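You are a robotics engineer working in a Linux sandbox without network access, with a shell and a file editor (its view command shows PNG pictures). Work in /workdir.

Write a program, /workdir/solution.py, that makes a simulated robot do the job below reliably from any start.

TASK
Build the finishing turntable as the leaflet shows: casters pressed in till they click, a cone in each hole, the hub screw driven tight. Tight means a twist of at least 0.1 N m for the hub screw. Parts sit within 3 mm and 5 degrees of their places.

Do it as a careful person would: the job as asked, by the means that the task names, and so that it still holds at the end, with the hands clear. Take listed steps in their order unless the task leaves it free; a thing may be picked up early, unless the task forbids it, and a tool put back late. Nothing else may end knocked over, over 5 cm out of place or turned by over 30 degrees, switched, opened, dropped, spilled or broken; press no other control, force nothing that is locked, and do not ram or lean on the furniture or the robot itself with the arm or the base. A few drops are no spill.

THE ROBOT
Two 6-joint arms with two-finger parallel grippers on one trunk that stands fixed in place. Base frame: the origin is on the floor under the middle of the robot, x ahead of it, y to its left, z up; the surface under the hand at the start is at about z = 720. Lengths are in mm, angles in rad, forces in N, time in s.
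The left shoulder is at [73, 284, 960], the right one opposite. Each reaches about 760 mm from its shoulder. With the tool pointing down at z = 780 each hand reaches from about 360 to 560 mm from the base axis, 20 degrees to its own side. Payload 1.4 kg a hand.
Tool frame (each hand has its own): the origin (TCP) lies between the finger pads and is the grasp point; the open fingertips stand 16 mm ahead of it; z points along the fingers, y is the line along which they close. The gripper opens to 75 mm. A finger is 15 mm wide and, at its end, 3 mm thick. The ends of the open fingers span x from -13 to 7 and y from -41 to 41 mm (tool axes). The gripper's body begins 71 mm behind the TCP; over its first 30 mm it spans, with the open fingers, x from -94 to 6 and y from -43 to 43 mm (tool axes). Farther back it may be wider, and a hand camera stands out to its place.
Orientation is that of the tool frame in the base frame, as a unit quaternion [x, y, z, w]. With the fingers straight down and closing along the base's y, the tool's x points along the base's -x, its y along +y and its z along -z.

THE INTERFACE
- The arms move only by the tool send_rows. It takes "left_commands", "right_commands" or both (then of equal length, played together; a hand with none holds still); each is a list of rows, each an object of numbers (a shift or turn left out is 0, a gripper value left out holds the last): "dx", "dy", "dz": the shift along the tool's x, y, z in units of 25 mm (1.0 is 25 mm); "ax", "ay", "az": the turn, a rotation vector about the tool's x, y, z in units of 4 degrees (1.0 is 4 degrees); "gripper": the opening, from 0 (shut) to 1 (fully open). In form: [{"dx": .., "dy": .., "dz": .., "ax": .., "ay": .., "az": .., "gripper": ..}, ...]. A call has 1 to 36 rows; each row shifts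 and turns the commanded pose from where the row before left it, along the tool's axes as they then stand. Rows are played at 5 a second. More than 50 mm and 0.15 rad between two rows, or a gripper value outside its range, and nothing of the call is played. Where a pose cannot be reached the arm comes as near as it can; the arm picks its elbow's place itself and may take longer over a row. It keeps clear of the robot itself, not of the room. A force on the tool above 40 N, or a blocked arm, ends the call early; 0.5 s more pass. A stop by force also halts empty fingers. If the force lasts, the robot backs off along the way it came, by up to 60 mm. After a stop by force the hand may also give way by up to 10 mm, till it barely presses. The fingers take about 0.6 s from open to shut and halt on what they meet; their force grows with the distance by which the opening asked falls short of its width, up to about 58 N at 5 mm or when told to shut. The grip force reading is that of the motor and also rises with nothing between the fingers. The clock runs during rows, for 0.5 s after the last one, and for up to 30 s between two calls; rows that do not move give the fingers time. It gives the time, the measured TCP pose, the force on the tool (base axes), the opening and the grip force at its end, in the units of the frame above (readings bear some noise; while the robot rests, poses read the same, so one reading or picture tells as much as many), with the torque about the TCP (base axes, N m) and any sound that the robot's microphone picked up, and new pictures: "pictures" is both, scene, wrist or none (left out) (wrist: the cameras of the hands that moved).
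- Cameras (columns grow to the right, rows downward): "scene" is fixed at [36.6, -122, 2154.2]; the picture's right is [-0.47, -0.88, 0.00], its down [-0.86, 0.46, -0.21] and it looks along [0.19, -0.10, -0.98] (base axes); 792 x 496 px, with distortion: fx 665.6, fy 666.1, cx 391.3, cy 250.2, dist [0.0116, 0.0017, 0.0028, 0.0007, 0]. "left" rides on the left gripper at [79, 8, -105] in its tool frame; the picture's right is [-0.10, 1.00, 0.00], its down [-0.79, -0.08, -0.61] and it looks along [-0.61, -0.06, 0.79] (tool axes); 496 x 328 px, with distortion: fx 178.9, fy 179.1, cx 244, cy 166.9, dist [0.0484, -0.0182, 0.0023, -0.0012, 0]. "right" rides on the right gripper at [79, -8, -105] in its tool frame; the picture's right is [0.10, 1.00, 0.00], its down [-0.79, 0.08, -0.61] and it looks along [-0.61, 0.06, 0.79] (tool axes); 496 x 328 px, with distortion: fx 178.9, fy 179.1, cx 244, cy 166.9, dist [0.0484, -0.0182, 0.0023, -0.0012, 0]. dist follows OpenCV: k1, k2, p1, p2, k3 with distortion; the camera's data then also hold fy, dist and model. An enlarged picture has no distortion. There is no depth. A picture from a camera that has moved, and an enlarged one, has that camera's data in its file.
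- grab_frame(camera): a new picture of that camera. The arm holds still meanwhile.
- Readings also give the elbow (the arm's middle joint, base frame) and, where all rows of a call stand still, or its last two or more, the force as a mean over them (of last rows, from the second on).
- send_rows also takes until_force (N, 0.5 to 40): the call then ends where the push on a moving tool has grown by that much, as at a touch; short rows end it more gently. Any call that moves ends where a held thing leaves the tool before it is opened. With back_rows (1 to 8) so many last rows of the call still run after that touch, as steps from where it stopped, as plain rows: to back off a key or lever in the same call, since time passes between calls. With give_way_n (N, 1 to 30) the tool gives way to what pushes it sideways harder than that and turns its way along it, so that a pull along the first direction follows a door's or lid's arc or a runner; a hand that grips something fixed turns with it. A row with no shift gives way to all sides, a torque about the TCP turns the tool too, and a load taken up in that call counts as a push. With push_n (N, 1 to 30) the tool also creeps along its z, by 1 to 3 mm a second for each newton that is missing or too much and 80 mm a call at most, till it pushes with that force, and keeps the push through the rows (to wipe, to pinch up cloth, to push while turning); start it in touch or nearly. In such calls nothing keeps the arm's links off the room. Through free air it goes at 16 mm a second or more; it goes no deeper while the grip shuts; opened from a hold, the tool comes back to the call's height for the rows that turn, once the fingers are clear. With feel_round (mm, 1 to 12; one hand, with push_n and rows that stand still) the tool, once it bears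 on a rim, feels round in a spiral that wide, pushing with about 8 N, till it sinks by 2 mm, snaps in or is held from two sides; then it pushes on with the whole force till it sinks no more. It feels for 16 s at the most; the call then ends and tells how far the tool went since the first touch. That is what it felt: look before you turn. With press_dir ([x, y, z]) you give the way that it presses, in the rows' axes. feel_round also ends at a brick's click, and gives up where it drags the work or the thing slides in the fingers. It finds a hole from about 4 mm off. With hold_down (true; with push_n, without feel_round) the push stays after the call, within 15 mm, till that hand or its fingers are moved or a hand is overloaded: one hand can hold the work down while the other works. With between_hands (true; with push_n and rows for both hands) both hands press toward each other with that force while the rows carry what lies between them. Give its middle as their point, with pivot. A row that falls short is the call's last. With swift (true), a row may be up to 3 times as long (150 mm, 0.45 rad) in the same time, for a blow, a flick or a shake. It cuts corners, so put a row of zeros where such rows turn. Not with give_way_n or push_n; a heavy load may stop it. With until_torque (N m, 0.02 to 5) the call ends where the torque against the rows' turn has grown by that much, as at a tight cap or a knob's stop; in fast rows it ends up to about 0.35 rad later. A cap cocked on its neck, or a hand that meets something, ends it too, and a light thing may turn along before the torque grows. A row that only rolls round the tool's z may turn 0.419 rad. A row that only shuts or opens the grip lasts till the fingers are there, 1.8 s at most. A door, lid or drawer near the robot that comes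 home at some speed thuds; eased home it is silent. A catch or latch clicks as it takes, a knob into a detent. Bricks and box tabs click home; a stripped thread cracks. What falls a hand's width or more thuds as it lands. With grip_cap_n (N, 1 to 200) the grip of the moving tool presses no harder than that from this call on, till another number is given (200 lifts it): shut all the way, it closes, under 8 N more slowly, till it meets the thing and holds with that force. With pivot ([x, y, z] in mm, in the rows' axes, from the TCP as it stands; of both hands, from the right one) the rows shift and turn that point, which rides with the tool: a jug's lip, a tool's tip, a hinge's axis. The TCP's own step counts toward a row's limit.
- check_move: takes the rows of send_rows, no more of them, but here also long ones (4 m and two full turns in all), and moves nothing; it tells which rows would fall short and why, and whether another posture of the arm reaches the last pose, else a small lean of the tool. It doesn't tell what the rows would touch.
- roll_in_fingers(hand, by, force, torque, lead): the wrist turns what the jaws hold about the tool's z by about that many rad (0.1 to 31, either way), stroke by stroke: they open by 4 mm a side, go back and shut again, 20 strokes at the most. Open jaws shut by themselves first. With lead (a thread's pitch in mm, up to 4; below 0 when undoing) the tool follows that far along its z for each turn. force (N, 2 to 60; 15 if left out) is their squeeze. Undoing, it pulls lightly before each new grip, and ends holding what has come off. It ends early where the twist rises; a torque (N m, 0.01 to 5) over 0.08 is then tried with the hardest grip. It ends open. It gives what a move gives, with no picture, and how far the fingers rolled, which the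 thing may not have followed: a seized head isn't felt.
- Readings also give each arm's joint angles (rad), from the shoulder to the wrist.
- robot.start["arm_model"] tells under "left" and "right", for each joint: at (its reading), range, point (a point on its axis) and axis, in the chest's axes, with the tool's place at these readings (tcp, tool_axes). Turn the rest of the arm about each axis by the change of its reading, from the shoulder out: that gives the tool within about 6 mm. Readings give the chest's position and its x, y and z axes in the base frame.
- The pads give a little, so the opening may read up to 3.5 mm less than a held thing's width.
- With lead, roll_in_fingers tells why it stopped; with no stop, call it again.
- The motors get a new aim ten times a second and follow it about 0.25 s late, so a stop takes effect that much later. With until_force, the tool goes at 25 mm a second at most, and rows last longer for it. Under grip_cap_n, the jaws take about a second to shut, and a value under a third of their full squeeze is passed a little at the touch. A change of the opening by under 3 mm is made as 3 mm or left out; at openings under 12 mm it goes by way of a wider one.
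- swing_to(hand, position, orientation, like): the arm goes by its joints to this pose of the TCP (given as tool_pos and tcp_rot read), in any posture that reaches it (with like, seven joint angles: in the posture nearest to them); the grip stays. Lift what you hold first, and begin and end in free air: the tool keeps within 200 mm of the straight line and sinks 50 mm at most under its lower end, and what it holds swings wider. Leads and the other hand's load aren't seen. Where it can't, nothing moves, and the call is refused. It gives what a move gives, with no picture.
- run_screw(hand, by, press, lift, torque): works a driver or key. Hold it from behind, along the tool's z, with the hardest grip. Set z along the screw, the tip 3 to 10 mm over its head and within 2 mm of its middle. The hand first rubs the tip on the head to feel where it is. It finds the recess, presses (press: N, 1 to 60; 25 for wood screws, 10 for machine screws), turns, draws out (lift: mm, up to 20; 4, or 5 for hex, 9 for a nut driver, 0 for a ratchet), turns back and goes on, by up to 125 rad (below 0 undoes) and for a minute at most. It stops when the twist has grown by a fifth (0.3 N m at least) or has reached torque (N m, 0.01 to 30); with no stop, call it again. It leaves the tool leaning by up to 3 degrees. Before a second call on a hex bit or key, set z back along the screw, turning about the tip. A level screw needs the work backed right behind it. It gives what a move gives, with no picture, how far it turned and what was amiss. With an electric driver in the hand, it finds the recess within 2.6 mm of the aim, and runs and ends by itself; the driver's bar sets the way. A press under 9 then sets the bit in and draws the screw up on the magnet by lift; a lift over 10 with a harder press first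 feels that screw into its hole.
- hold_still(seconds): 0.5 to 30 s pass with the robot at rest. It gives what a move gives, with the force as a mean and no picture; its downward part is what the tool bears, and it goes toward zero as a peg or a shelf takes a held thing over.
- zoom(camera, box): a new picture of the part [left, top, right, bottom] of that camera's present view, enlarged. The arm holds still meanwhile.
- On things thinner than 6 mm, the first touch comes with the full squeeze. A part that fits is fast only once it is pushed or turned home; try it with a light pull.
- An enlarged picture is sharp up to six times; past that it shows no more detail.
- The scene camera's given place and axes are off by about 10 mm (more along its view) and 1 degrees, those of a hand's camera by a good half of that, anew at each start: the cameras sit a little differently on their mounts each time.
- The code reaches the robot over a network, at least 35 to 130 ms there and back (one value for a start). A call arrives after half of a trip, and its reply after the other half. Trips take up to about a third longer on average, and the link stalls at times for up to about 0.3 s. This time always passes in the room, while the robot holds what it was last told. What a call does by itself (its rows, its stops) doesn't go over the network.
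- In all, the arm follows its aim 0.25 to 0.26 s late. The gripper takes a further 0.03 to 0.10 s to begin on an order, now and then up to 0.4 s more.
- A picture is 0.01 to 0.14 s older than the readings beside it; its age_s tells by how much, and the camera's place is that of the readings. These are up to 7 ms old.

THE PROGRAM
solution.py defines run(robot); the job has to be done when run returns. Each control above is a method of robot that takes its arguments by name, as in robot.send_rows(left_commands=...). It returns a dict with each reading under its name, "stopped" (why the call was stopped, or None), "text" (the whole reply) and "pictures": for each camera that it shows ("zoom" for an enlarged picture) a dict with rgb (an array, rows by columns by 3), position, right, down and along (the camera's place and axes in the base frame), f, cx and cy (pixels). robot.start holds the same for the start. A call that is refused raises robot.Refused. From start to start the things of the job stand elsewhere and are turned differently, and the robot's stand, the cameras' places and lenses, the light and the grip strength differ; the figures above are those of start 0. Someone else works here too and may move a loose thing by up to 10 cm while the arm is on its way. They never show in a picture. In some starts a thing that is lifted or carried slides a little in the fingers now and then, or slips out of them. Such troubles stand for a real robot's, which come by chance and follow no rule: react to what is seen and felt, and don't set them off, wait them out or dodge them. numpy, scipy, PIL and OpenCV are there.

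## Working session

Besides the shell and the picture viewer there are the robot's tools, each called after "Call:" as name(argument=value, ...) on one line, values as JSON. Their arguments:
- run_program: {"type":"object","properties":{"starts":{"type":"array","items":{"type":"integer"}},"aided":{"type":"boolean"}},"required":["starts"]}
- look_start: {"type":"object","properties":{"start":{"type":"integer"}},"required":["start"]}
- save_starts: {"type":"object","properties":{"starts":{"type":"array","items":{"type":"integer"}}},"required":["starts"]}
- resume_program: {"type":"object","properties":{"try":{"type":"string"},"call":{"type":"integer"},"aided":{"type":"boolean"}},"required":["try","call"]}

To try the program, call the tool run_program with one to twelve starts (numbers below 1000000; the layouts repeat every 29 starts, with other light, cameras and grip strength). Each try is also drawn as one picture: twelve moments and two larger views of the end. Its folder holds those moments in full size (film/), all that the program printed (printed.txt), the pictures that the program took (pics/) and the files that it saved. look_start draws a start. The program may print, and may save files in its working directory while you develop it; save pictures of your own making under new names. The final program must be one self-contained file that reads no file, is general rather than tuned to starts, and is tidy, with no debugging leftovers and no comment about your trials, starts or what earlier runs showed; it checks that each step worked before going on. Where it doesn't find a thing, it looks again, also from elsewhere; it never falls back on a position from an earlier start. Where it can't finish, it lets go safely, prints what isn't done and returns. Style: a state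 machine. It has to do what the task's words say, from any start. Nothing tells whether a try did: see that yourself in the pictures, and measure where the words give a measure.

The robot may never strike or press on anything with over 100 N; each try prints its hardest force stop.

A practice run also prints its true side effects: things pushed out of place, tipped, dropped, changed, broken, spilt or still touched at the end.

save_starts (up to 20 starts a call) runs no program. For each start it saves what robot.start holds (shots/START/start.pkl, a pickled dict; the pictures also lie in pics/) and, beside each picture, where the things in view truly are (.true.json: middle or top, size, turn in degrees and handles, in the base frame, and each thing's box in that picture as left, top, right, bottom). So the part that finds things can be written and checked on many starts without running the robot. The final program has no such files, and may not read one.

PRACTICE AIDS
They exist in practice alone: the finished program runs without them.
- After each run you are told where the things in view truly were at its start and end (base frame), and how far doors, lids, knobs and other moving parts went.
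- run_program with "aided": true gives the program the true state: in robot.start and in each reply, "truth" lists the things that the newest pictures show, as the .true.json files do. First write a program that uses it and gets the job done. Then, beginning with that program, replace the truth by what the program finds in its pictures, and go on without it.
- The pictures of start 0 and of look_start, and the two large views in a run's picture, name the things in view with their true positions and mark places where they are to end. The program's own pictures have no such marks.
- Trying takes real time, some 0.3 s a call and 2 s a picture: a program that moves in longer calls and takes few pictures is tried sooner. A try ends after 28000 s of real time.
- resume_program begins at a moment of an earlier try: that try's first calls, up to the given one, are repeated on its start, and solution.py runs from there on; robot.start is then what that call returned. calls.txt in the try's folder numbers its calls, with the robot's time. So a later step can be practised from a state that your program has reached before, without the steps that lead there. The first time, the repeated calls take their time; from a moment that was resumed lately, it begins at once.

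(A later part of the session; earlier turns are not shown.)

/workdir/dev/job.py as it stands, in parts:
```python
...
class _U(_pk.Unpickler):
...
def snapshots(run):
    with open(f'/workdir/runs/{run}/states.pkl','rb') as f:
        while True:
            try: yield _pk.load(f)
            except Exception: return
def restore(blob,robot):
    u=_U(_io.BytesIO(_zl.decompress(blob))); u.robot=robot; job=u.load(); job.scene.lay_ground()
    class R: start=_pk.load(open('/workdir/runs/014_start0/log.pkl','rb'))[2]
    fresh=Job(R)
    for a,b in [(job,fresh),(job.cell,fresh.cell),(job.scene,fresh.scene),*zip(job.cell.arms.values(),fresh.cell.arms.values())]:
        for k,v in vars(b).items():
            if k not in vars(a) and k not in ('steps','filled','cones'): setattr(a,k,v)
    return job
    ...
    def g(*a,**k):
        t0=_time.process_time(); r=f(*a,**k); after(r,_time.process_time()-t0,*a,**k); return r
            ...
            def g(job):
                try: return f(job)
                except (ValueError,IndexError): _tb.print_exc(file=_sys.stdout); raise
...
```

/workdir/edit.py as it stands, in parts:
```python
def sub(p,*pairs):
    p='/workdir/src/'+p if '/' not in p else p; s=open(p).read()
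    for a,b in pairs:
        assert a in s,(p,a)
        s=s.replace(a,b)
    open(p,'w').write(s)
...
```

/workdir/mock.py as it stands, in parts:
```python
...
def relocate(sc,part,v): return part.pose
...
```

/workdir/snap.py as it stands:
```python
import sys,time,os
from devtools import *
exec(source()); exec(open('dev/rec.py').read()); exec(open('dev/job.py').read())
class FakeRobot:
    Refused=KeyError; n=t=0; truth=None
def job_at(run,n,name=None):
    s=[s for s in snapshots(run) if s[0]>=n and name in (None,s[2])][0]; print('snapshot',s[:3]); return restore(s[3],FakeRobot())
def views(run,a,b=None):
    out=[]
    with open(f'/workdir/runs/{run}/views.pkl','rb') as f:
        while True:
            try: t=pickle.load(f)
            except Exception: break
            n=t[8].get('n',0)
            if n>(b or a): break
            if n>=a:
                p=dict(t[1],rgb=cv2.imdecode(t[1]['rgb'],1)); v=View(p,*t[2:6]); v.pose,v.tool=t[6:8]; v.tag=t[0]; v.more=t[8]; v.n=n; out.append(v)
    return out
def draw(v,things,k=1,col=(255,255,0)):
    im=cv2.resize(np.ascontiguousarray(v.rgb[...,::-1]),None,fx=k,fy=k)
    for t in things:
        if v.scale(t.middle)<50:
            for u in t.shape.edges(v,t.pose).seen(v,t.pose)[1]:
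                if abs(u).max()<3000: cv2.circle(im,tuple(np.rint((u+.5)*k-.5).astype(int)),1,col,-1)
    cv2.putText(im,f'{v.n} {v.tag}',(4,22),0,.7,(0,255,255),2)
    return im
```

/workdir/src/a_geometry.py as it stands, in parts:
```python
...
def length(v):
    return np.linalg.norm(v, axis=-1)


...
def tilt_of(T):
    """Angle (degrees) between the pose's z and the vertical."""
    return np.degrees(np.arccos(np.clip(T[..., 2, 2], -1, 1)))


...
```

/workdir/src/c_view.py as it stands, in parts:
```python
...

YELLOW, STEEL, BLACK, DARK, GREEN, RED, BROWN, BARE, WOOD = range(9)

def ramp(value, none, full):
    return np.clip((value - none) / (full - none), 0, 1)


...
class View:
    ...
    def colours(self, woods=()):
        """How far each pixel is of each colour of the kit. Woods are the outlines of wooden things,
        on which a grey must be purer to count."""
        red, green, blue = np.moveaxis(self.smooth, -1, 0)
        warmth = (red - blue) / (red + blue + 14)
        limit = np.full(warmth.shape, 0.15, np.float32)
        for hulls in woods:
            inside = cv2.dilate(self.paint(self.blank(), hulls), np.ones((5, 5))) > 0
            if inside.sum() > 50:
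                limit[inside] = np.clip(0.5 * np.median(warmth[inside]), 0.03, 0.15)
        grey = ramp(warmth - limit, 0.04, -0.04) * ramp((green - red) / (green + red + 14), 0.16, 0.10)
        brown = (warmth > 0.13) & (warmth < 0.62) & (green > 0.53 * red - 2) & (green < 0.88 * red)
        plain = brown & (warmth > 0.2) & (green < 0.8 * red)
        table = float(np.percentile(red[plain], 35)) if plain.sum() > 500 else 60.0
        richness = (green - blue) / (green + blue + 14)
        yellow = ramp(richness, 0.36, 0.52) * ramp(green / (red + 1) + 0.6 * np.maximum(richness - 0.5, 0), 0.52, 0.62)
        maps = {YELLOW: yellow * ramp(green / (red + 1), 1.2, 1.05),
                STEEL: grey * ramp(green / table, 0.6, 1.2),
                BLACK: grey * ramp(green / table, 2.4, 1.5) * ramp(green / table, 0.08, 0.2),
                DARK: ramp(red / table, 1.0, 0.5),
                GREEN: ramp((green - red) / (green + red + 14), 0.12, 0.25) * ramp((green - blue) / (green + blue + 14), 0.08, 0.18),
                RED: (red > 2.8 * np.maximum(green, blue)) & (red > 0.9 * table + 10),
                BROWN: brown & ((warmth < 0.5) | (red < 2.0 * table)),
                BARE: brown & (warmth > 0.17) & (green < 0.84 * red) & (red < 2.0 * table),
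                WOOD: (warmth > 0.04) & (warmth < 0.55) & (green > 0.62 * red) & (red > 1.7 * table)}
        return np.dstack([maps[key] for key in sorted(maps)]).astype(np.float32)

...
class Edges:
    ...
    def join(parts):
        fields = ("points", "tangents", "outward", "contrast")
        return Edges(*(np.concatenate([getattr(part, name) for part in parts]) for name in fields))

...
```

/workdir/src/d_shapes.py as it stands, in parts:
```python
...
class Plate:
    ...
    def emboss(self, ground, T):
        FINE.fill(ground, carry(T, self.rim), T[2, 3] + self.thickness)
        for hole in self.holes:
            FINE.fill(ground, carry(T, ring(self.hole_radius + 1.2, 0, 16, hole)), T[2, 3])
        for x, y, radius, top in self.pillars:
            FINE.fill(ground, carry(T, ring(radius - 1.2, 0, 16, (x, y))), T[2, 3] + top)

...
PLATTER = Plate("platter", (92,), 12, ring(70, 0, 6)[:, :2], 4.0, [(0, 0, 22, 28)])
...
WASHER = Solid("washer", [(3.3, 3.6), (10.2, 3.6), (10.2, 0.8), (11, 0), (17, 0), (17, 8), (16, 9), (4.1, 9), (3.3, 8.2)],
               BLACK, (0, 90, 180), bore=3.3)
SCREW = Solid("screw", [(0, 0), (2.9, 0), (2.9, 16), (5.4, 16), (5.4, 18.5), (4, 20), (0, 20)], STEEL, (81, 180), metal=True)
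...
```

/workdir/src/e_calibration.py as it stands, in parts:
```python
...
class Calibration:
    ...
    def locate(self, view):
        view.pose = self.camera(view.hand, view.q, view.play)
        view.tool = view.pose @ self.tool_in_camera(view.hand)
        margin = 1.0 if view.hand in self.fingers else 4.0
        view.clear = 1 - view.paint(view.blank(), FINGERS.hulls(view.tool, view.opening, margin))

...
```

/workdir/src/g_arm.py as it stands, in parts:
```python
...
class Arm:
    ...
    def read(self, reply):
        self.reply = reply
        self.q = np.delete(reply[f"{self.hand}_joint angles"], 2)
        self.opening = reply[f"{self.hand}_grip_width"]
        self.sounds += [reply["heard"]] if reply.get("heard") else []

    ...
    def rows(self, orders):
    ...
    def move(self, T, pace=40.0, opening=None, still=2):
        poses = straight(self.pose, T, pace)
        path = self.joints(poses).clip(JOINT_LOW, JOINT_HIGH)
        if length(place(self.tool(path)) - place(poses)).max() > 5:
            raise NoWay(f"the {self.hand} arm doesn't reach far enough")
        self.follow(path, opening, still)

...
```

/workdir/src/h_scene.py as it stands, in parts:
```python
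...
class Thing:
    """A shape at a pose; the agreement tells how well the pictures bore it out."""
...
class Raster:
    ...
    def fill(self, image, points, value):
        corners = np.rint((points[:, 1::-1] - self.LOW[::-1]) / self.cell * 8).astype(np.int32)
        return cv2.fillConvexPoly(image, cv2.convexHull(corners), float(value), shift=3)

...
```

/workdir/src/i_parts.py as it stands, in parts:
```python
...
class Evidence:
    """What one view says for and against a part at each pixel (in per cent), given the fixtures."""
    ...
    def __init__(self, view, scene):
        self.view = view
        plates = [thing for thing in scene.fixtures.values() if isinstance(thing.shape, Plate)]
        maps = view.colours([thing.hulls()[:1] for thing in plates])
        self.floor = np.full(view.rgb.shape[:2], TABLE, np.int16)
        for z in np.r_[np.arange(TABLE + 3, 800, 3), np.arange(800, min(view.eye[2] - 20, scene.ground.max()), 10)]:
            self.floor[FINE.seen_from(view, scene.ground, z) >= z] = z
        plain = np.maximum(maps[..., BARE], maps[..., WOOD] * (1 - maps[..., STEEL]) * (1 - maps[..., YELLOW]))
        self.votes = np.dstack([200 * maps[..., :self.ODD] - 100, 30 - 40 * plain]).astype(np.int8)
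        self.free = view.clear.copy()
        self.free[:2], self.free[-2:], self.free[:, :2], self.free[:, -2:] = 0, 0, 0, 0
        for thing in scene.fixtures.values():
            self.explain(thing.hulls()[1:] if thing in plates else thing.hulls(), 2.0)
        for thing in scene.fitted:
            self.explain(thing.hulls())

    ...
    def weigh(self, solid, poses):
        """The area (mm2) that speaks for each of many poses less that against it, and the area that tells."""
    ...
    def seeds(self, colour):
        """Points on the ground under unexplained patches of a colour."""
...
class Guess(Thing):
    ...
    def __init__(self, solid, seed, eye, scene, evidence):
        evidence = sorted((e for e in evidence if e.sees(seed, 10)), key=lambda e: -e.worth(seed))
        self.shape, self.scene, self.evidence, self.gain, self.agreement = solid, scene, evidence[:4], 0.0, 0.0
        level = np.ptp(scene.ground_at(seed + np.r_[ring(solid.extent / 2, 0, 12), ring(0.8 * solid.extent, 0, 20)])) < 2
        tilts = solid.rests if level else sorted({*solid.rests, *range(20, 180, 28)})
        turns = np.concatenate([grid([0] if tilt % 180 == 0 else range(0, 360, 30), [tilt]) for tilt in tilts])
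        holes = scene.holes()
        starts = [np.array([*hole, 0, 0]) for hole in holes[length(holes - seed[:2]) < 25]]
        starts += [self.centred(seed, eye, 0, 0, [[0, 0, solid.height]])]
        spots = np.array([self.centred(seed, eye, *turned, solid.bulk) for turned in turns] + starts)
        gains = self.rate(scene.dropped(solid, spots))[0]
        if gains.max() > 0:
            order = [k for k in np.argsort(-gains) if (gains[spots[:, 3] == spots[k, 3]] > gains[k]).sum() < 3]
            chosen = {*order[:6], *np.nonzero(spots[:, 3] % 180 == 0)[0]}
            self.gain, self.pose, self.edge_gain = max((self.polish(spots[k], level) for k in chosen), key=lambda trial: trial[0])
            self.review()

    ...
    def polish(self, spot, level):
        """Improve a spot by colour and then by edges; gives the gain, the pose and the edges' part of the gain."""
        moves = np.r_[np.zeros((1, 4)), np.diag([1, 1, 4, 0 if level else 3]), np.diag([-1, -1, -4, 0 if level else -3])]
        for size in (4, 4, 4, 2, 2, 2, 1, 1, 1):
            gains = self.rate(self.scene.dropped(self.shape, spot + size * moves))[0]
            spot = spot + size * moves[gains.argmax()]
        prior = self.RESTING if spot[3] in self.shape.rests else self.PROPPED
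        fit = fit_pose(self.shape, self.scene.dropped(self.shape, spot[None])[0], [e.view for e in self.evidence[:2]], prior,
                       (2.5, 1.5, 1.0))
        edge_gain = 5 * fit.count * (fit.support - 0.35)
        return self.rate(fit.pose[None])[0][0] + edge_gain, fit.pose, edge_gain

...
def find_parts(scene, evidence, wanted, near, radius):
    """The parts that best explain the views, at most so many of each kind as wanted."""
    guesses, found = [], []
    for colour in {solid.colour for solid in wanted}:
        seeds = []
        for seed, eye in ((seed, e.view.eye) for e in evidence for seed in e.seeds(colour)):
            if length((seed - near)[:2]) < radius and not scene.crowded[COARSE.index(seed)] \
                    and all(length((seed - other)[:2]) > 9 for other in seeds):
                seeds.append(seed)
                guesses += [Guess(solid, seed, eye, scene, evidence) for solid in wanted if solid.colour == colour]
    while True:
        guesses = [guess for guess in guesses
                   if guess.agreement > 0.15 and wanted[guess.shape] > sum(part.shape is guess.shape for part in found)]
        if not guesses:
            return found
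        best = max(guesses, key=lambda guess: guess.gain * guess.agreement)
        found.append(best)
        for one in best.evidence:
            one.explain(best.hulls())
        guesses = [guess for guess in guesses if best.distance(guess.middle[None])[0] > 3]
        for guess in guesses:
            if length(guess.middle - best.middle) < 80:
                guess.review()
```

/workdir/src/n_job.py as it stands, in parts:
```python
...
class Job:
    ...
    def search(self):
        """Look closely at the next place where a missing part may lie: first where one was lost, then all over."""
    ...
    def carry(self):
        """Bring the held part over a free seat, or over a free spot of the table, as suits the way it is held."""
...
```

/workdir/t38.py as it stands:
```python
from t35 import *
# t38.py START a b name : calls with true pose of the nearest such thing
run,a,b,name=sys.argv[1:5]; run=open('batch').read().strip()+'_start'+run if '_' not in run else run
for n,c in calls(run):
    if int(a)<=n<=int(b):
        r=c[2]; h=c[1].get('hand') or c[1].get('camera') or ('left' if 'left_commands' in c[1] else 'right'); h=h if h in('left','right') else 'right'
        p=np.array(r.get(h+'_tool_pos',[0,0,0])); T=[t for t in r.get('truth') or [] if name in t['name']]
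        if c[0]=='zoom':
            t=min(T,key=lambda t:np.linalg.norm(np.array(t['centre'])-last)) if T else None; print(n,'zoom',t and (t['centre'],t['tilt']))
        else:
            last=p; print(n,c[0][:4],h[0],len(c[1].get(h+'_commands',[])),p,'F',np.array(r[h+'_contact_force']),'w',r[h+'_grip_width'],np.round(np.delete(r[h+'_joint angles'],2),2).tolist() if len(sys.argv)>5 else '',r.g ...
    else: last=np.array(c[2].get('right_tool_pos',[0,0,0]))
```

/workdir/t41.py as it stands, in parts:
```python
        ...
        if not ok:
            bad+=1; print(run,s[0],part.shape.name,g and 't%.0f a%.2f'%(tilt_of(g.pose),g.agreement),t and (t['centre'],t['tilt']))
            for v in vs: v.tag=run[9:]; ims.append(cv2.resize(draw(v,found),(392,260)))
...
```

View /workdir/view/a.png

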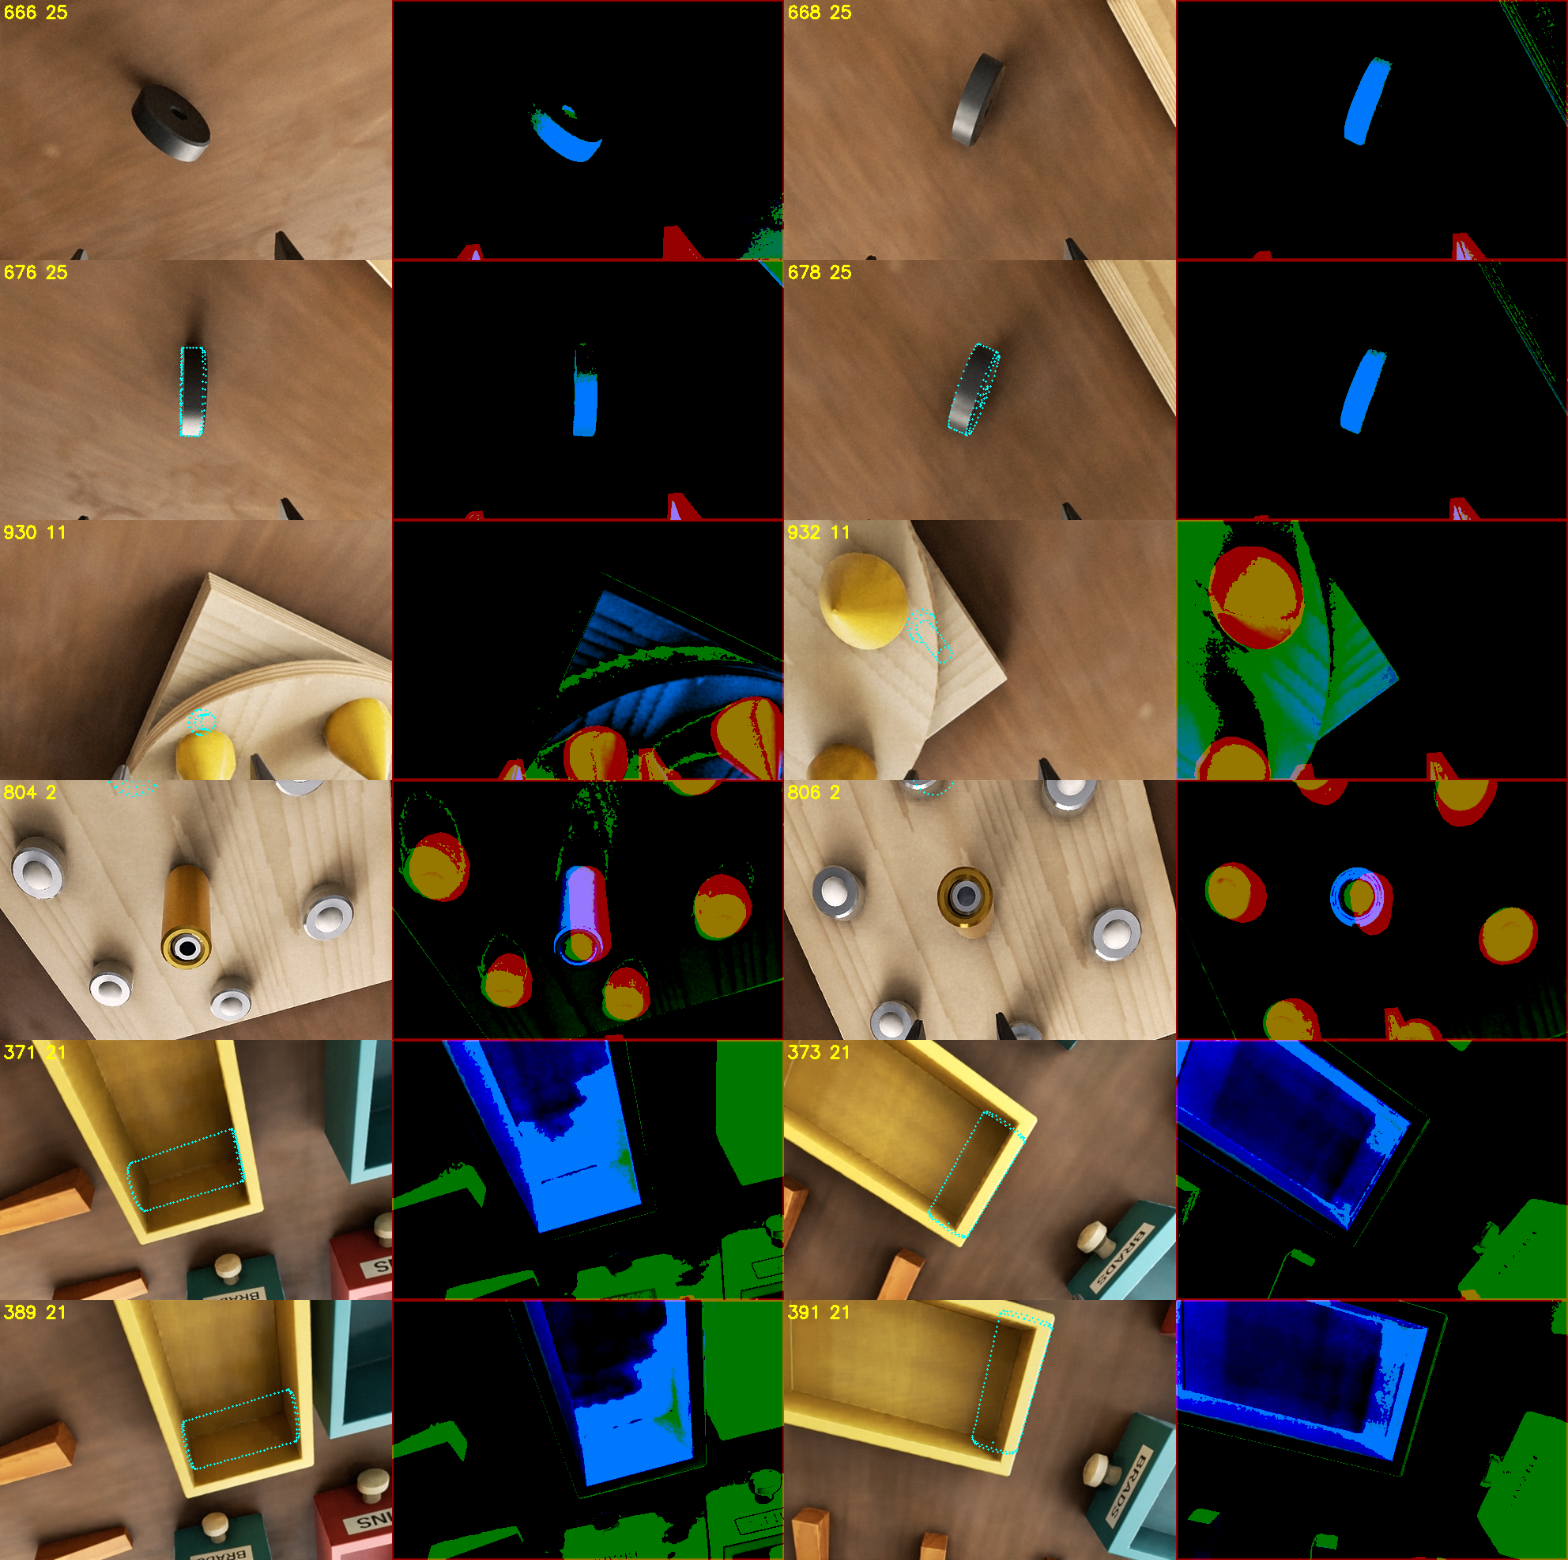

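```bash
cd /workdir && cat edit.py && cp -r src bak/src_030b && python - <<'E'
from edit import *
sub('src/c_view.py',
("BROWN, BARE, WOOD = range(9)","BROWN, BARE, WOOD, PALE = range(10)"),
("on which a grey must be purer to count.","on which a grey or a pale yellow must be purer to count."),
("""        warmth = (red - blue) / (red + blue + 14)
        limit = np.full(warmth.shape, 0.15, np.float32)
""","""        warmth, richness = (red - blue) / (red + blue + 14), (green - blue) / (green + blue + 14)
        limit, least = np.full((2,) + warmth.shape, 0.15, np.float32)
"""),
("""0.03, 0.15)
""","""0.03, 0.15)
                least[inside] = np.clip(np.median(richness[inside]) + 0.08, 0.15, 0.3)
"""),
("        richness = (green - blue) / (green + blue + 14)\n",""),
("& (red > 1.7 * table)}","& (red > 1.7 * table),\n                PALE: ramp(richness - least, 0, 0.06) * ramp(abs(green / (red + 1) - 0.95), 0.15, 0.1)}"))
sub('src/i_parts.py',
("        self.floor = np.full(","""        beside = cv2.blur(maps[..., YELLOW], (int(view.focal / 15),) * 2) > 0.12
        maps[..., YELLOW] = np.maximum(maps[..., YELLOW], maps[..., PALE] * beside)
        self.floor = np.full("""),
("        if gains.max() > 0:","        if gains.max() > -0.03 * solid.areas.sum():"),
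("self.gain, self.pose, self.edge_gain = max((self.polish(spots[k], level) for k in chosen), key=lambda trial: trial[0])",
 "_, fit, self.edge_gain = max((self.polish(spots[k], level) for k in chosen), key=lambda trial: trial[0])\n            self.pose, self.support = fit.pose, fit.support"),
("gives the gain, the pose and the edges'","gives the gain, the fit and the edges'"),
("+ edge_gain, fit.pose, edge_gain","+ edge_gain, fit, edge_gain"),
("and all(length((seed - other)[:2]) > 9 for other in seeds):\n                seeds.append(seed)",
 "and all(length((seed - other)[:2]) > 9 for other, its_eye in seeds if len(evidence) > 2 or (eye == its_eye).all()):\n                seeds.append((seed, eye))"))
sub('src/d_shapes.py',
("BLACK, (0, 90, 180), bore=3.3)","BLACK, (0, 90, 180), metal=True, bore=3.3)"),
("FINE.fill(ground, carry(T, self.rim), T[2, 3] + self.thickness)","FINE.fill(ground, carry(T, self.rim * [*1 - 2.5 / np.resize(self.half, 2), 1]), T[2, 3] + self.thickness)"))
sub('t41.py',("tot+=1\n","tot+=1\n        if os.environ.get('ALL'): print(run,s[0],len(vs),part.shape.name,g and 't%.0f a%.2f s%.2f'%(tilt_of(g.pose),g.agreement,g.support),[t['tilt'] for t in T])\n"),
("'t%.0f a%.2f'%(tilt_of(g.pose),g.agreement),t and","'t%.0f a%.2f s%.2f'%(tilt_of(g.pose),g.agreement,g.support),t and"))
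E
(ALL=1 python t41.py 0,2,6,7,9 > o1.txt &  ALL=1 python t41.py 10,11,13,21,25 > o2.txt; wait); cat o1.txt o2.txt | python -c "
import sys,re,collections
d=collections.defaultdict(list)
for l in sys.stdin:
    m=re.match(r'(\S+) (\d+) (\d) (\w+) t(\d+) a(\S+) s(\S+) (.*)',l)
    if m: d[m[4],m[3],m[8]!='[]'].append((float(m[7]),float(m[6])))
    elif 'screw 0' not in l: print(l.rstrip())
for k,v in sorted(d.items()): print(k,len(v),'support',sorted(x[0] for x in v)[:9],'agree',sorted(x[1] for x in v)[:5])
"
```

```text
def sub(p,*pairs):
    p='/workdir/src/'+p if '/' not in p else p; s=open(p).read()
    for a,b in pairs:
        assert a in s,(p,a)
        s=s.replace(a,b)
    open(p,'w').write(s)
def between(p,a,b,new):
    p='/workdir/src/'+p if '/' not in p else p; s=open(p).read(); i=s.index(a); j=s.index(b,i+1) if b else len(s)
    open(p,'w').write(s[:i]+new+s[j:])
030_start2 802 sleeve None ([419.0, 91.0, 768.0], 3)
030_start7 787 cone t115 a0.89 ([637.0, -77.0, 743.0], 0)
73 2
030_start10 880 screw 1.03
030_start11 927 screw None
030_start11 938 screw 1.09
030_start11 962 screw 1.00
030_start21 387 sleeve t90 a0.21 None
101 1Traceback (most recent call last):
  File "<stdin>", line 30, in <module>
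  File "/workdir/edit.py", line 2, in sub
    p='/workdir/src/'+p if '/' not in p else p; s=open(p).read()
                                                  ~~~~^^^
FileNotFoundError: [Errno 2] No such file or directory: '/workdir/src/t41.py'
```

```bash
cd /workdir && python - <<'E'
from edit import *
sub('./t41.py',("tot+=1\n","tot+=1\n        if os.environ.get('ALL'): print(run,s[0],len(vs),part.shape.name,g and 't%.0f a%.2f s%.2f'%(tilt_of(g.pose),g.agreement,g.support),[t['tilt'] for t in T])\n"),
("'t%.0f a%.2f'%(tilt_of(g.pose),g.agreement),t and","'t%.0f a%.2f s%.2f'%(tilt_of(g.pose),g.agreement,g.support),t and"))
E
cat > sum41.py <<'E'
import sys,re,collections
d=collections.defaultdict(list)
for l in sys.stdin:
    m=re.match(r'(\S+) (\d+) (\d) (\w+) t(\d+) a(\S+) s(\S+) (.*)',l)
    if m: d[m[4],m[3],m[8]!='[]'].append((float(m[7]),float(m[6])))
    elif 'screw 0' not in l and 'screw 1' not in l: print(l.rstrip())
for k,v in sorted(d.items()): print(k,len(v),'support',sorted(x[0] for x in v)[:9],'agree',sorted(x[1] for x in v)[:5])
E
(ALL=1 python t41.py 0,2,6,7,9 > o1.txt &  ALL=1 python t41.py 10,11,13,21,25 > o2.txt; wait); cat o1.txt o2.txt | python sum41.py; python t42.py 7:787
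```

```text
030_start2 802 2 sleeve None [3]
030_start2 802 sleeve None ([419.0, 91.0, 768.0], 3)
030_start7 787 cone t115 a0.89 s0.39 ([637.0, -77.0, 743.0], 0)
030_start9 415 2 caster None []
030_start9 438 2 caster None []
030_start9 626 2 caster None []
73 2
030_start10 354 2 sleeve None []
030_start11 927 2 screw None []
030_start11 927 screw None
030_start13 1023 2 cone None []
030_start13 1033 2 cone None []
030_start13 1043 2 cone None []
030_start13 1053 2 cone None []
030_start13 1063 2 cone None []
030_start13 1073 2 cone None []
030_start13 1083 2 cone None []
030_start21 310 2 caster None []
030_start21 358 2 sleeve None []
030_start21 369 2 sleeve None []
030_start21 387 sleeve t90 a0.21 s0.19 None
030_start21 416 2 sleeve None []
030_start21 426 2 sleeve None []
030_start21 632 2 sleeve None []
030_start21 704 2 sleeve None []
101 1
('caster', '1', True) 60 support [0.4, 0.54, 0.56, 0.57, 0.59, 0.59, 0.6, 0.61, 0.61] agree [0.96, 0.98, 1.1, 1.11, 1.11]
('caster', '2', False) 1 support [0.54] agree [1.12]
('caster', '2', True) 4 support [0.47, 0.49, 0.5, 0.53] agree [0.71, 0.86, 1.07, 1.24]
('cone', '1', True) 38 support [0.39, 0.74, 0.77, 0.79, 0.8, 0.81, 0.81, 0.81, 0.82] agree [0.61, 0.81, 0.83, 0.89, 0.89]
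('cone', '2', False) 2 support [0.63, 0.65] agree [0.99, 1.14]
('cone', '2', True) 17 support [0.44, 0.44, 0.48, 0.5, 0.53, 0.53, 0.57, 0.59, 0.6] agree [0.63, 0.75, 0.76, 0.79, 0.82]
('screw', '2', False) 6 support [0.4, 0.41, 0.44, 0.47, 0.48, 0.51] agree [0.5, 0.64, 0.92, 1.0, 1.03]
('sleeve', '1', True) 7 support [0.67, 0.71, 0.71, 0.76, 0.77, 0.8, 0.87] agree [1.22, 1.23, 1.24, 1.25, 1.27]
('sleeve', '2', False) 3 support [0.19, 0.2, 0.31] agree [0.21, 0.22, 0.22]
('sleeve', '2', True) 6 support [0.6, 0.62, 0.62, 0.66, 0.67, 0.73] agree [0.77, 0.79, 0.87, 0.98, 1.01]
('washer', '1', True) 3 support [0.77, 0.77, 0.78] agree [1.22, 1.24, 1.3]
('washer', '2', True) 7 support [0.41, 0.48, 0.49, 0.58, 0.65, 0.65, 0.66] agree [0.9, 0.99, 1.0, 1.04, 1.13]
7:787 cone (441 -72 780) t1 [([461.0, -74.0, 782.0], 0)] crowded False
  seed (444 -71 773) False -> (443 -71 781) t0 h61 gain 400 edge 67 a0.56 ['(212 655)', '(447 684)']
  seed (442 -70 772) False -> (443 -71 781) t0 h64 gain 400 edge 68 a0.56 ['(221 655)', '(438 688)']
```

```bash
cd /workdir && awk '/^#9[5-9][0-9] |^#10[0-9][0-9] /{p=1} p' runs/030_start13/out.txt | cut -c1-170 | head -50; cat w.py | head -30
```

```text
#961 1502s cpu131 CARRY cone 4
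    held 0.56 (0.0 0.1 10.6) lean 96.4 0.5 h 15.9 w 26.7
    plan 1s left cost 26.0 TABLE(585 244 740) t115 slant 24/19 open 26.7
#964 1511s cpu133 SET_DOWN cone 4
#969 1520s cpu133 CHOOSE cone 4
#969 1520s cpu133 EXAMINE cone 4
    found 1s cone(565 245 730)t115 a0.40 T(546 242 730)t115
    plan 2s left cost 20.2 TABLE(316 502 725) t46 slant 35/34 open 42.0
#974 1530s cpu136 TAKE cone 4
    reloc (-6.8 -1.1 0.5)
    reloc (-0.6 -0.8 -1.4)
    steer 5 (0.0 -0.0 -6.0) -> (0.2 0.6 0.9)  J3 1.63
    grip 26.4
#987 1553s cpu136 CARRY cone 4
    held 0.77 (-0.3 -0.4 9.7) lean 79.1 -0.3 h 18.2 w 26.4
    plan 1s left cost 21.6 TABLE(316 502 725) t46 slant 35/33 open 26.4
#990 1563s cpu138 SET_DOWN cone 4
#995 1572s cpu138 CHOOSE cone 4
#995 1572s cpu138 EXAMINE cone 4
    found 0s cone(324 546 735)t115 a0.92 T(313 545 730)t115
#999 1582s cpu139 SEARCH cone 4
    found 3s cone(324 547 733)t115 a0.78 T(313 545 730)t115; cone(307 612 731)t115 a0.29 T(313 545 730)t115; screw(338 353 724)t81 a1.27 
#1005 1587s cpu142 CHOOSE cone 4
#1005 1587s cpu143 EXAMINE cone 4
    found 0s cone(323 547 731)t115 a0.56 T(313 545 730)t115
    plan 2s left cost 24.9 TABLE(310 480 725) t46 slant 30/39 open 42.0
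#1009 1601s cpu145 TAKE cone 4
    reloc (0.5 0.6 1.1)
    reloc (-0.6 1.4 -0.2)
    steer 5 (0.1 0.3 -13.9) -> (-2.0 -0.8 -14.8)  J3 1.21
TAKE: the fingers don't get round the cone
#1018 1619s cpu146 RECOVER cone 4
#1023 1625s cpu146 CHOOSE cone 4
#1023 1625s cpu146 EXAMINE cone 4
    found 2s cone(310 650 740)t38 a0.19 T(313 545 730)t115
#1027 1636s cpu149 SEARCH cone 4
    found 3s cone(382 637 730)t115 a0.23 T(313 545 730)t115; screw(276 630 730)t12 a0.45 
#1033 1642s cpu153 CHOOSE cone 4
#1033 1642s cpu153 EXAMINE cone 4
    found 0s screw(437 621 725)t81 a0.24 
#1037 1655s cpu154 SEARCH cone 4
    found 1s cone(304 624 730)t115 a0.29 T(313 545 730)t115; screw(432 628 725)t81 a0.66 
#1043 1658s cpu155 CHOOSE cone 4
#1043 1658s cpu155 EXAMINE cone 4
    found 1s 
#1047 1668s cpu156 SEARCH cone 4
    found 2s screw(430 632 725)t81 a0.83 ; cone(302 635 731)t115 a0.20 T(313 545 730)t115; cone(363 649 730)t115 a0.19 T(313 545 730)t115
#1053 1672s cpu159 CHOOSE cone 4
#1053 1672s cpu159 EXAMINE cone 4
    found 1s cone(299 621 729)t115 a0.22 T(313 545 730)t115
exec(open('snap.py').read())
# w.py START:a-b,c ... : views with the held part drawn
ims=[]; cols=int(os.environ.get('COLS',5)); W=1960//cols if cols>4 else 496
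for spec in sys.argv[1:]:
    run,ns=spec.split(':'); run=run if '_' in run else open('batch').read().strip()+'_start'+run
    for part in ns.split(','):
        a,b=map(int,(part+'-'+part).split('-')[:2])
        for v in views(run,a,b):
            h=v.more.get('held'); v.tag=run[9:]+v.tag[:5]
            ims.append(cv2.resize(draw(v,[Thing(SHAPES[h[0]],v.tool@h[1])] if h else []),(W,W*328//496),interpolation=cv2.INTER_AREA))
while len(ims)%cols: ims.append(ims[0]*0)
cv2.imwrite('view/a.png',np.vstack([np.hstack(ims[i:i+cols]) for i in range(0,len(ims),cols)]))
```

```bash
cd /workdir && python w.py 13:995-1000,1005-1026; python t38.py 13 1009 1022 cone | cut -c1-200
```

```text
1009 zoom ([429.0, 27.0, 782.0], 0)
1010 send l 31 [326.1 528.6 801.3] F [-0.2  0.   1.1] w 42.3   
1011 zoom ([313.0, 545.0, 730.0], 115)
1012 send l 7 [328.  528.2 774.9] F [-3.8 -1.5  5.4] w 42.2   
1013 zoom ([313.0, 545.0, 730.0], 115)
1014 send l 3 [328.6 530.1 773.6] F [-3.3 -2.7 10.3] w 42.2   
1015 send l 3 [328.8 530.1 774. ] F [-5.  -3.9 12.1] w 42.2   
1016 send l 3 [329.2 530.2 775. ] F [-3.9 -3.3 13.4] w 42.2   
1017 send l 3 [329.6 530.5 775.7] F [-3.7 -3.6 14.1] w 42.2   
1018 send l 3 [330.  530.8 776.3] F [-4.1 -3.9 13.8] w 42.2   
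1019 send l 2 [330.1 530.9 776.3] F [-4.2 -3.4 13.8] w 42.2   
1020 swin l 0 [329.7 531.1 777.8] F [-1.2 -1.3  2.7] w 42.3   
1021 send l 3 [329.7 531.2 778. ] F [-0.8 -1.2  1.3] w 42.3   
1022 send l 6 [331.  530.8 844.8] F [-1.  -0.9 -2.1] w 42.3   
```

View /workdir/view/a.png

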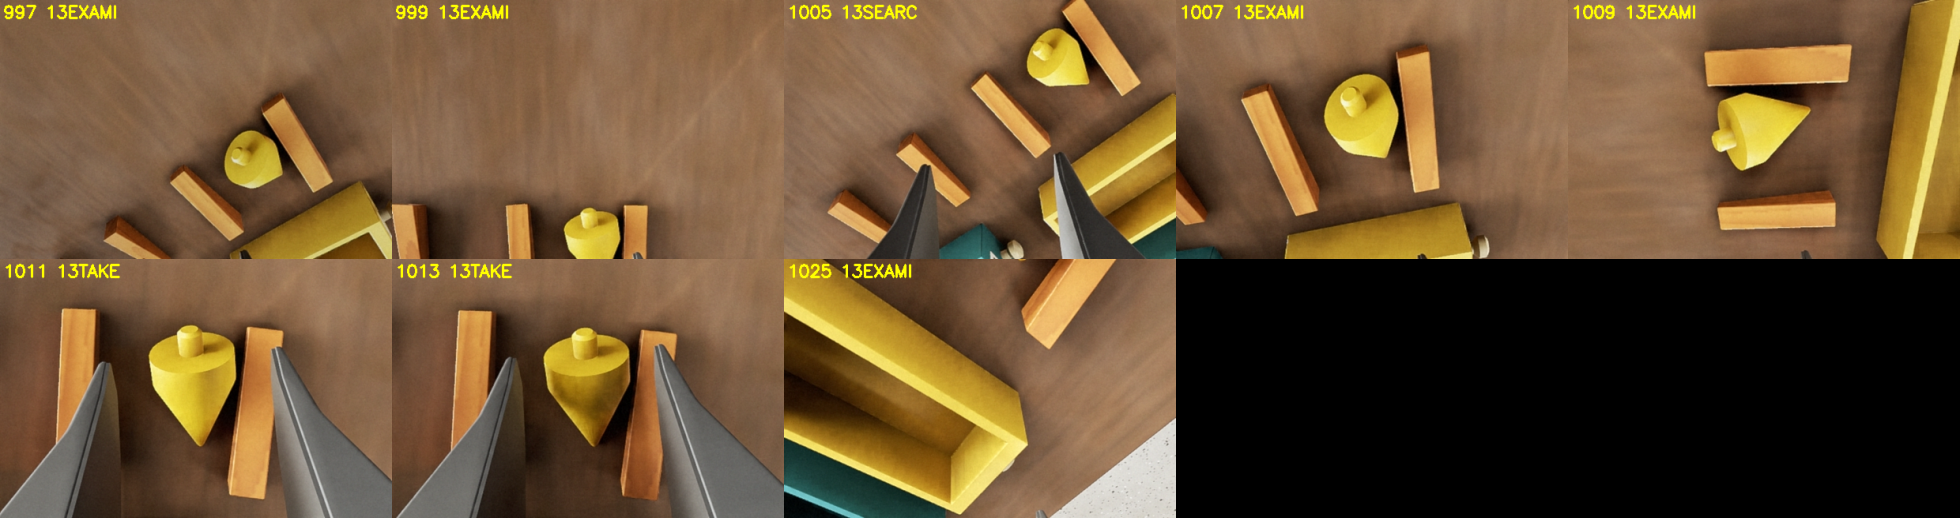

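```bash
cd /workdir && python - <<'E'
import glob,re
for f in sorted(glob.glob('runs/02[6-9]*/out.txt')+glob.glob('runs/03*/out.txt')):
    L=open(f).read().split('\n')
    for i,l in enumerate(L):
        if ' SET_DOWN ' in l and l[0]=='#':
            plan=[x for x in L[:i] if 'plan' in x][-1]; held=[x for x in L[:i] if 'held' in x][-1]
            nx=next((x for x in L[i:] if 'found' in x or 'plate' in x),'')
            shape=l.split()[4]
            m=re.search(shape+r'\(\S+ \S+ \S+\)t\d+ a\S+ \S* ?\S* ?\S*',nx)
            print(f[5:-8].replace('start',''),l.split()[0],shape,re.sub(r'.*cost ','',plan)[:-10],'|',held.split()[1],'->',m and m[0][len(shape):])
E
```

```text
029_0 #816 platter 1.2 seat(308 -284 755) t0 slant 20/20 | 0.73 -> None
029_1 #1453 cone 13.1 seat(374 -134 760) t0 slant 1/0 | 0.79 -> None
029_1 #1876 cone 0.6 seat(376 -136 759) t0 slant 1/3 | 0.71 -> (449 96 741)t38 a0.25 T(453 86 740)t36
029_1 #2317 cone 12.8 seat(424 -170 759) t0 slant 27/26 | 0.27 -> None
029_1 #2667 cone 2.2 seat(405 -160 759) t0 slant 26/25 | 0.22 -> (423 259 741)t38 a0.42 T(437 259 740)t36
029_1 #3032 cone 12.8 seat(415 -163 759) t0 slant 17/30 | 0.53 -> (481 103 741)t38 a1.03 T(486 100 740)t36
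029_1 #3470 cone 3.6 seat(390 -148 759) t0 slant 13/25 | 0.75 -> (462 279 742)t38 a0.88 T(469 276 740)t36
029_1 #3868 cone 14.3 seat(406 -162 757) t0 slant 8/28 | 0.76 -> (462 280 741)t38 a0.94 T(469 276 740)t36
029_1 #4364 washer 10.7 seat(433 -94 783) t0 slant 6/9 | 0.89 -> (441 75 726)t0 a0.88 T(445 73 724)t0
029_1 #4581 screw 41.3 TABLE(492 146 723) t81 slant 36/4 | 0.77 -> (493 152 724)t81 a0.97 
029_1 #4652 screw 46.2 TABLE(496 142 723) t81 slant 41/4 | 0.75 -> (496 147 722)t81 a0.62 
029_1 #4691 screw 39.2 TABLE(445 193 723) t81 slant 1/ | 0.71 -> (441 184 724)t81 a0.62 
029_3 #365 caster 3.0 seat(592 2 731) t0 slant 32/31 | 0.75 -> None
029_5 #782 caster 2.0 seat(430 114 731) t0 slant 26/26 | 0.59 -> (278 510 733)t72 a0.85 T(283 505 731)t71
029_5 #807 caster 13.4 TABLE(426 526 727) t72 slant 9/9 | 0.69 -> (412 519 731)t72 a0.45 T(414 513 731)t71
029_5 #970 caster 16.9 TABLE(370 222 727) t72 slant 23/40 | 0.66 -> (381 231 733)t72 a1.18 T(383 228 731)t71
029_5 #1280 cone 14.4 TABLE(596 -312 720) t0 slant 36/35 | 0.80 -> (600 -311 744)t0 a1.07 T(600 -314 743)t0
029_5 #1302 cone 14.5 TABLE(596 -312 720) t0 slant 35/35 | 0.71 -> (600 -311 743)t0 a0.99 T(599 -314 743)t0
029_5 #1334 cone 14.4 TABLE(596 -312 720) t0 slant 34/35 | 0.79 -> (599 -311 743)t0 a1.01 T(598 -314 743)t0
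030_0 #748 cone 15.0 TABLE(431 -49 723) t40 slant 30/10 | 0.74 -> (427 -42 744)t0 a0.38 T(425 -31 740)t36
030_0 #972 cone 2.0 seat(249 -328 758) t0 slant 32/33 | 0.48 -> (453 -18 739)t38 a0.52 T(459 -3 730)t115
030_10 #875 screw 29.1 TABLE(292 -2 723) t81 slant 28/2 | 0.58 -> (290 -9 725)t81 a1.01 
030_11 #773 washer 25.5 TABLE(384 280 737) t90 slant 27/17 | 0.88 -> (381 285 739)t90 a0.88 T(392 282 737)t90
030_11 #957 screw 27.3 TABLE(296 6 723) t81 slant 1/ | 0.59 -> (294 -11 724)t81 a0.96 
030_13 #798 cone 3.4 seat(439 149 758) t0 slant 33/32 | 0.21 -> None
030_13 #964 cone 26.0 TABLE(585 244 740) t115 slant 24/19 | 0.56 -> (565 245 730)t115 a0.40 T(546 242 730)t115
030_13 #990 cone 21.6 TABLE(316 502 725) t46 slant 35/33 | 0.77 -> (324 546 735)t115 a0.92 T(313 545 730)t115
030_2 #466 caster 10.0 seat(451 3 732) t0 slant 32/30 | 0.81 -> (275 469 734)t0 a1.07 T(283 468 732)t0
030_2 #760 sleeve 6.1 seat(413 90 741) t0 slant 17/54 | 0.75 -> (531 212 743)t0 a1.31 T(535 213 743)t0
030_25 #658 washer 35.3 TABLE(398 20 738) t95 slant 45/40 | 0.82 -> None
030_25 #723 washer 16.4 seat(424 -237 782) t0 slant 58/57 | 0.59 -> (404 -67 722)t0 a0.91 T(403 -72 724)t0
030_6 #571 cone 25.9 TABLE(374 -530 740) t115 slant 1/0 | 0.80 -> (389 -521 731)t115 a1.06 T(393 -520 730)t115
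030_6 #596 cone 22.2 TABLE(442 132 725) t46 slant 30/39 | 0.71 -> (453 138 741)t38 a0.94 T(456 138 740)t36
030_6 #826 screw 30.2 TABLE(436 178 723) t81 slant 29/2 | 0.54 -> (434 187 726)t81 a0.45 
030_7 #395 caster 15.0 TABLE(336 -76 720) t0 slant 25/25 | 0.70 -> (332 -77 732)t0 a1.16 T(350 -78 732)t0
030_7 #517 platter 19.2 TABLE(560 104 720) t0 slant 29/30 | 0.81 -> None
030_7 #709 cone 13.0 TABLE(319 -221 723) t40 slant 40/2 | 0.75 -> (325 -232 741)t38 a0.74 T(341 -231 740)t36
030_7 #807 cone 16.8 TABLE(494 -4 725) t46 slant 45/1 | 0.78 -> (485 -2 741)t38 a0.49 T(499 -3 740)t36
```

```bash
cd /workdir && python - <<'E'
import glob,re
for f in sorted(glob.glob('runs/029*/out.txt')+glob.glob('runs/03*/out.txt')):
    L=open(f).read().split('\n')
    for i,l in enumerate(L):
        if ' INSERT ' in l and l[0]=='#':
            plan=[x for x in L[:i] if 'plan' in x][-1]; shape=l.split()[4]; m=re.search(r'slant (\d+)/(\d+)',plan)
            j=next((k for k in range(i+1,len(L)) if L[k][:1]=='#'),len(L)-1)
            if m and (int(m[2])>38 or shape in('screw','washer')):
                print(f[5:-8].replace('start',''),l.split()[0],shape,re.search(r'cost \S+',plan)[0],m[0],[x.split()[2] for x in L[i:j] if 'peck' in x],'|',' '.join(L[j].split()[3:4]),[re.sub(r' +',' ',x)[:34] for x in L[j:j+6] if ' seat ' in x][:1])
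E
```

```text
029_1 #3950 washer cost 2.4 slant 11/11 ['depth', 'depth', 'depth', 'depth', 'depth'] | CHECK []
029_1 #4087 washer cost 10.7 slant 6/9 ['depth', 'depth', 'depth', 'depth', 'depth', 'depth', 'depth', 'depth', 'depth', 'depth', 'depth', 'depth', 'depth', 'depth'] | RECOVER []
029_1 #4409 washer cost 1.5 slant 19/19 ['depth'] | CHECK [' seat 0.8 mm 0.1 deg 0.80 (434 -94']
029_1 #4448 screw cost 25.6 slant 46/35 ['depth', 'depth', 'depth', 'depth', 'depth'] | CARRY []
029_1 #4604 screw cost 14.0 slant 46/34 ['depth'] | RECOVER []
029_1 #4729 screw cost 2.5 slant 41/31 ['depth', 'depth', 'depth', 'depth', 'depth', 'depth', 'depth', 'depth', 'depth', 'depth', 'depth', 'depth', 'depth', 'depth'] | RECOVER []
029_1 #5157 screw cost 2.2 slant 29/29 ['depth'] | CHECK [' seat 0.5 mm 1.1 deg 0.63 (433 -95']
029_5 #993 caster cost 3.4 slant 32/39 ['depth', 'depth', 'depth'] | CLICK []
030_0 #1162 cone cost 5.0 slant 19/40 ['-15.7', '-1.0', '0.0', '-0.0', '0.2', '0.6', '0.0'] | RECOVER []
030_10 #272 caster cost 3.6 slant 40/41 ['7.7'] | CLICK []
030_10 #410 sleeve cost 5.8 slant 36/53 ['8.8'] | CARRY []
030_10 #439 sleeve cost 5.8 slant 18/53 ['10.6'] | CHECK [' seat True 0.9 mm 0.3 deg 0.59 (46']
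030_10 #559 cone cost 3.4 slant 39/39 ['7.2'] | CHECK [' seat False 1.9 mm 1.9 deg 0.10 (-']
030_10 #827 washer cost 0.2 slant 10/9 ['-0.1', '3.8'] | CHECK [' seat True 0.9 mm 2.7 deg 0.51 (46']
030_11 #821 washer cost 5.3 slant 19/49 ['-0.2', '1.7', '1.1', '1.8', '1.8', '-0.6', '0.2', '0.3'] | RECOVER []
030_11 #897 washer cost 6.0 slant 49/50 ['0.5', '2.5'] | CHECK [' seat True 1.3 mm 0.6 deg 0.69 (50']
030_11 #985 screw cost 7.6 slant 21/60 ['7.1'] | CHECK [' seat True 0.5 mm 1.0 deg 0.69 (50']
030_13 #470 cone cost 8.3 slant 40/40 ['1.2', '-0.6', '5.1'] | CHECK [' seat False 3.3 mm 1.8 deg 0.23 (-']
030_2 #537 caster cost 5.9 slant 50/53 ['1.0', '7.4'] | CLICK []
030_2 #674 sleeve cost 6.3 slant 31/55 ['6.7'] | CARRY []
030_2 #700 sleeve cost 6.2 slant 17/54 ['7.6'] | CARRY []
030_2 #730 sleeve cost 6.1 slant 17/54 ['-3.2', '-1.2', '-0.4'] | CARRY []
030_25 #419 cone cost 3.7 slant 42/40 ['5.5'] | CHECK [' seat False 0.6 mm 0.8 deg 0.65 (0']
030_25 #599 cone cost 4.2 slant 25/40 ['0.8', '5.2'] | CHECK []
030_25 #706 washer cost 7.4 slant 29/58 [] | CARRY []
030_25 #712 washer cost 10.8 slant 57/57 [] | CARRY []
030_25 #718 washer cost 16.4 slant 58/57 [] | CARRY []
030_25 #746 washer cost 0.1 slant 0/2 ['0.9'] | CARRY []
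030_25 #762 washer cost 0.1 slant 0/1 ['0.5', '3.1'] | CHECK []
030_6 #765 washer cost 0.5 slant 15/16 ['1.1', '0.8', '-0.7', '3.3'] | CHECK [' seat True 0.8 mm 0.2 deg 0.78 (44']
030_6 #852 screw cost 6.5 slant 25/55 ['6.0'] | CHECK [' seat True 2.5 mm 0.9 deg 0.38 (44']
```

```bash
cd /workdir && cat > t43.py <<'E'
exec(open('snap.py').read())
import glob
# relocate statistics in TAKE views
G=globals(); rows=[]; ims=[]
fp=fit_pose; last={}
def fp2(*a,**k): last['fit']=fp(*a,**k); return last['fit']
G['fit_pose']=fp2
for run in sys.argv[1].split(','):
    run=run if '_' in run else '030_start'+run
    S=list(snapshots(run)); V=[v for v in views(run,60,9999) if v.tag=='TAKE']
    for s,nx in zip(S,S[1:]):
        vs=[v for v in V if s[0]<v.n<=nx[0]]
        if s[2]!='TAKE' or not vs: continue
        job=restore(s[3],FakeRobot()); part=job.part
        if part.shape is PLATTER: continue
        part.pose=job.move.taking@job.move.grasp
        for k,v in enumerate(vs):
            job.cell.calibration.locate(v); last.clear()
            pose=relocate(job.scene,part,v)
            if 'fit' not in last: print(run,v.n,part.shape.name,'hidden'); continue
            fit=last['fit']; (g,),(a,)=Evidence(v,job.scene).weigh(part.shape,fit.pose[None])
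            rows.append((part.shape.name,k,fit.support,g/max(a,1)))
            if fit.support<0.5 or pose is None:
                print(run[9:],v.n,part.shape.name,k,'s%.2f g%.2f a%.2f'%(fit.support,g/max(a,1),a/part.shape.areas.sum()*4),pose is not None,nx[2]); v.tag=run[9:]+' %.2f'%fit.support
                ims.append(cv2.resize(draw(v,[Thing(part.shape,fit.pose)]),(280,185)))
            if pose is not None: part.pose=pose
for n in sorted({r[0] for r in rows}): print(n,np.percentile([r[2] for r in rows if r[0]==n],[5,25,50]).round(2),np.percentile([r[3] for r in rows if r[0]==n],[5,25,50]).round(2))
ims=ims[:35]
while len(ims)%7: ims.append(ims[0]*0)
cv2.imwrite('view/a.png',np.vstack([np.hstack(ims[i:i+7]) for i in range(0,len(ims),7)]))
E
time python t43.py 0,2,6,7,9,10,11,13,19,21,25
```

```text
0 760 cone 0 s0.49 g0.78 a0.86 True CARRY
0 762 cone 1 s0.43 g0.49 a0.87 True CARRY
6 816 screw 0 s0.48 g0.89 a0.68 True CARRY
6 838 screw 0 s0.43 g0.55 a0.78 True CARRY
13 574 cone 1 s0.24 g0.45 a1.01 True CARRY
13 951 cone 0 s0.34 g0.09 a0.52 True CARRY
030_start13 953 cone hidden
21 67 caster 0 s0.18 g-0.77 a0.68 False RECOVER
21 375 sleeve 0 s0.40 g0.42 a0.71 True RECOVER
21 377 sleeve 1 s0.22 g0.15 a0.72 True RECOVER
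21 394 sleeve 0 s0.22 g0.73 a0.57 True RECOVER
21 396 sleeve 1 s0.24 g0.65 a0.46 True RECOVER
030_start25 591 cone hidden
030_start25 647 washer hidden
25 734 washer 0 s0.49 g0.97 a1.11 True CARRY
caster [0.66 0.7  0.74] [0.39 0.63 0.71]
cone [0.62 0.73 0.81] [0.13 0.66 0.79]
screw [0.46 0.55 0.59] [0.53 0.65 0.72]
sleeve [0.22 0.72 0.8 ] [0.42 0.65 0.7 ]
washer [0.58 0.76 0.8 ] [0.61 0.78 0.87]
real	1m51.801s
user	1m49.467s
sys	0m2.219s
```

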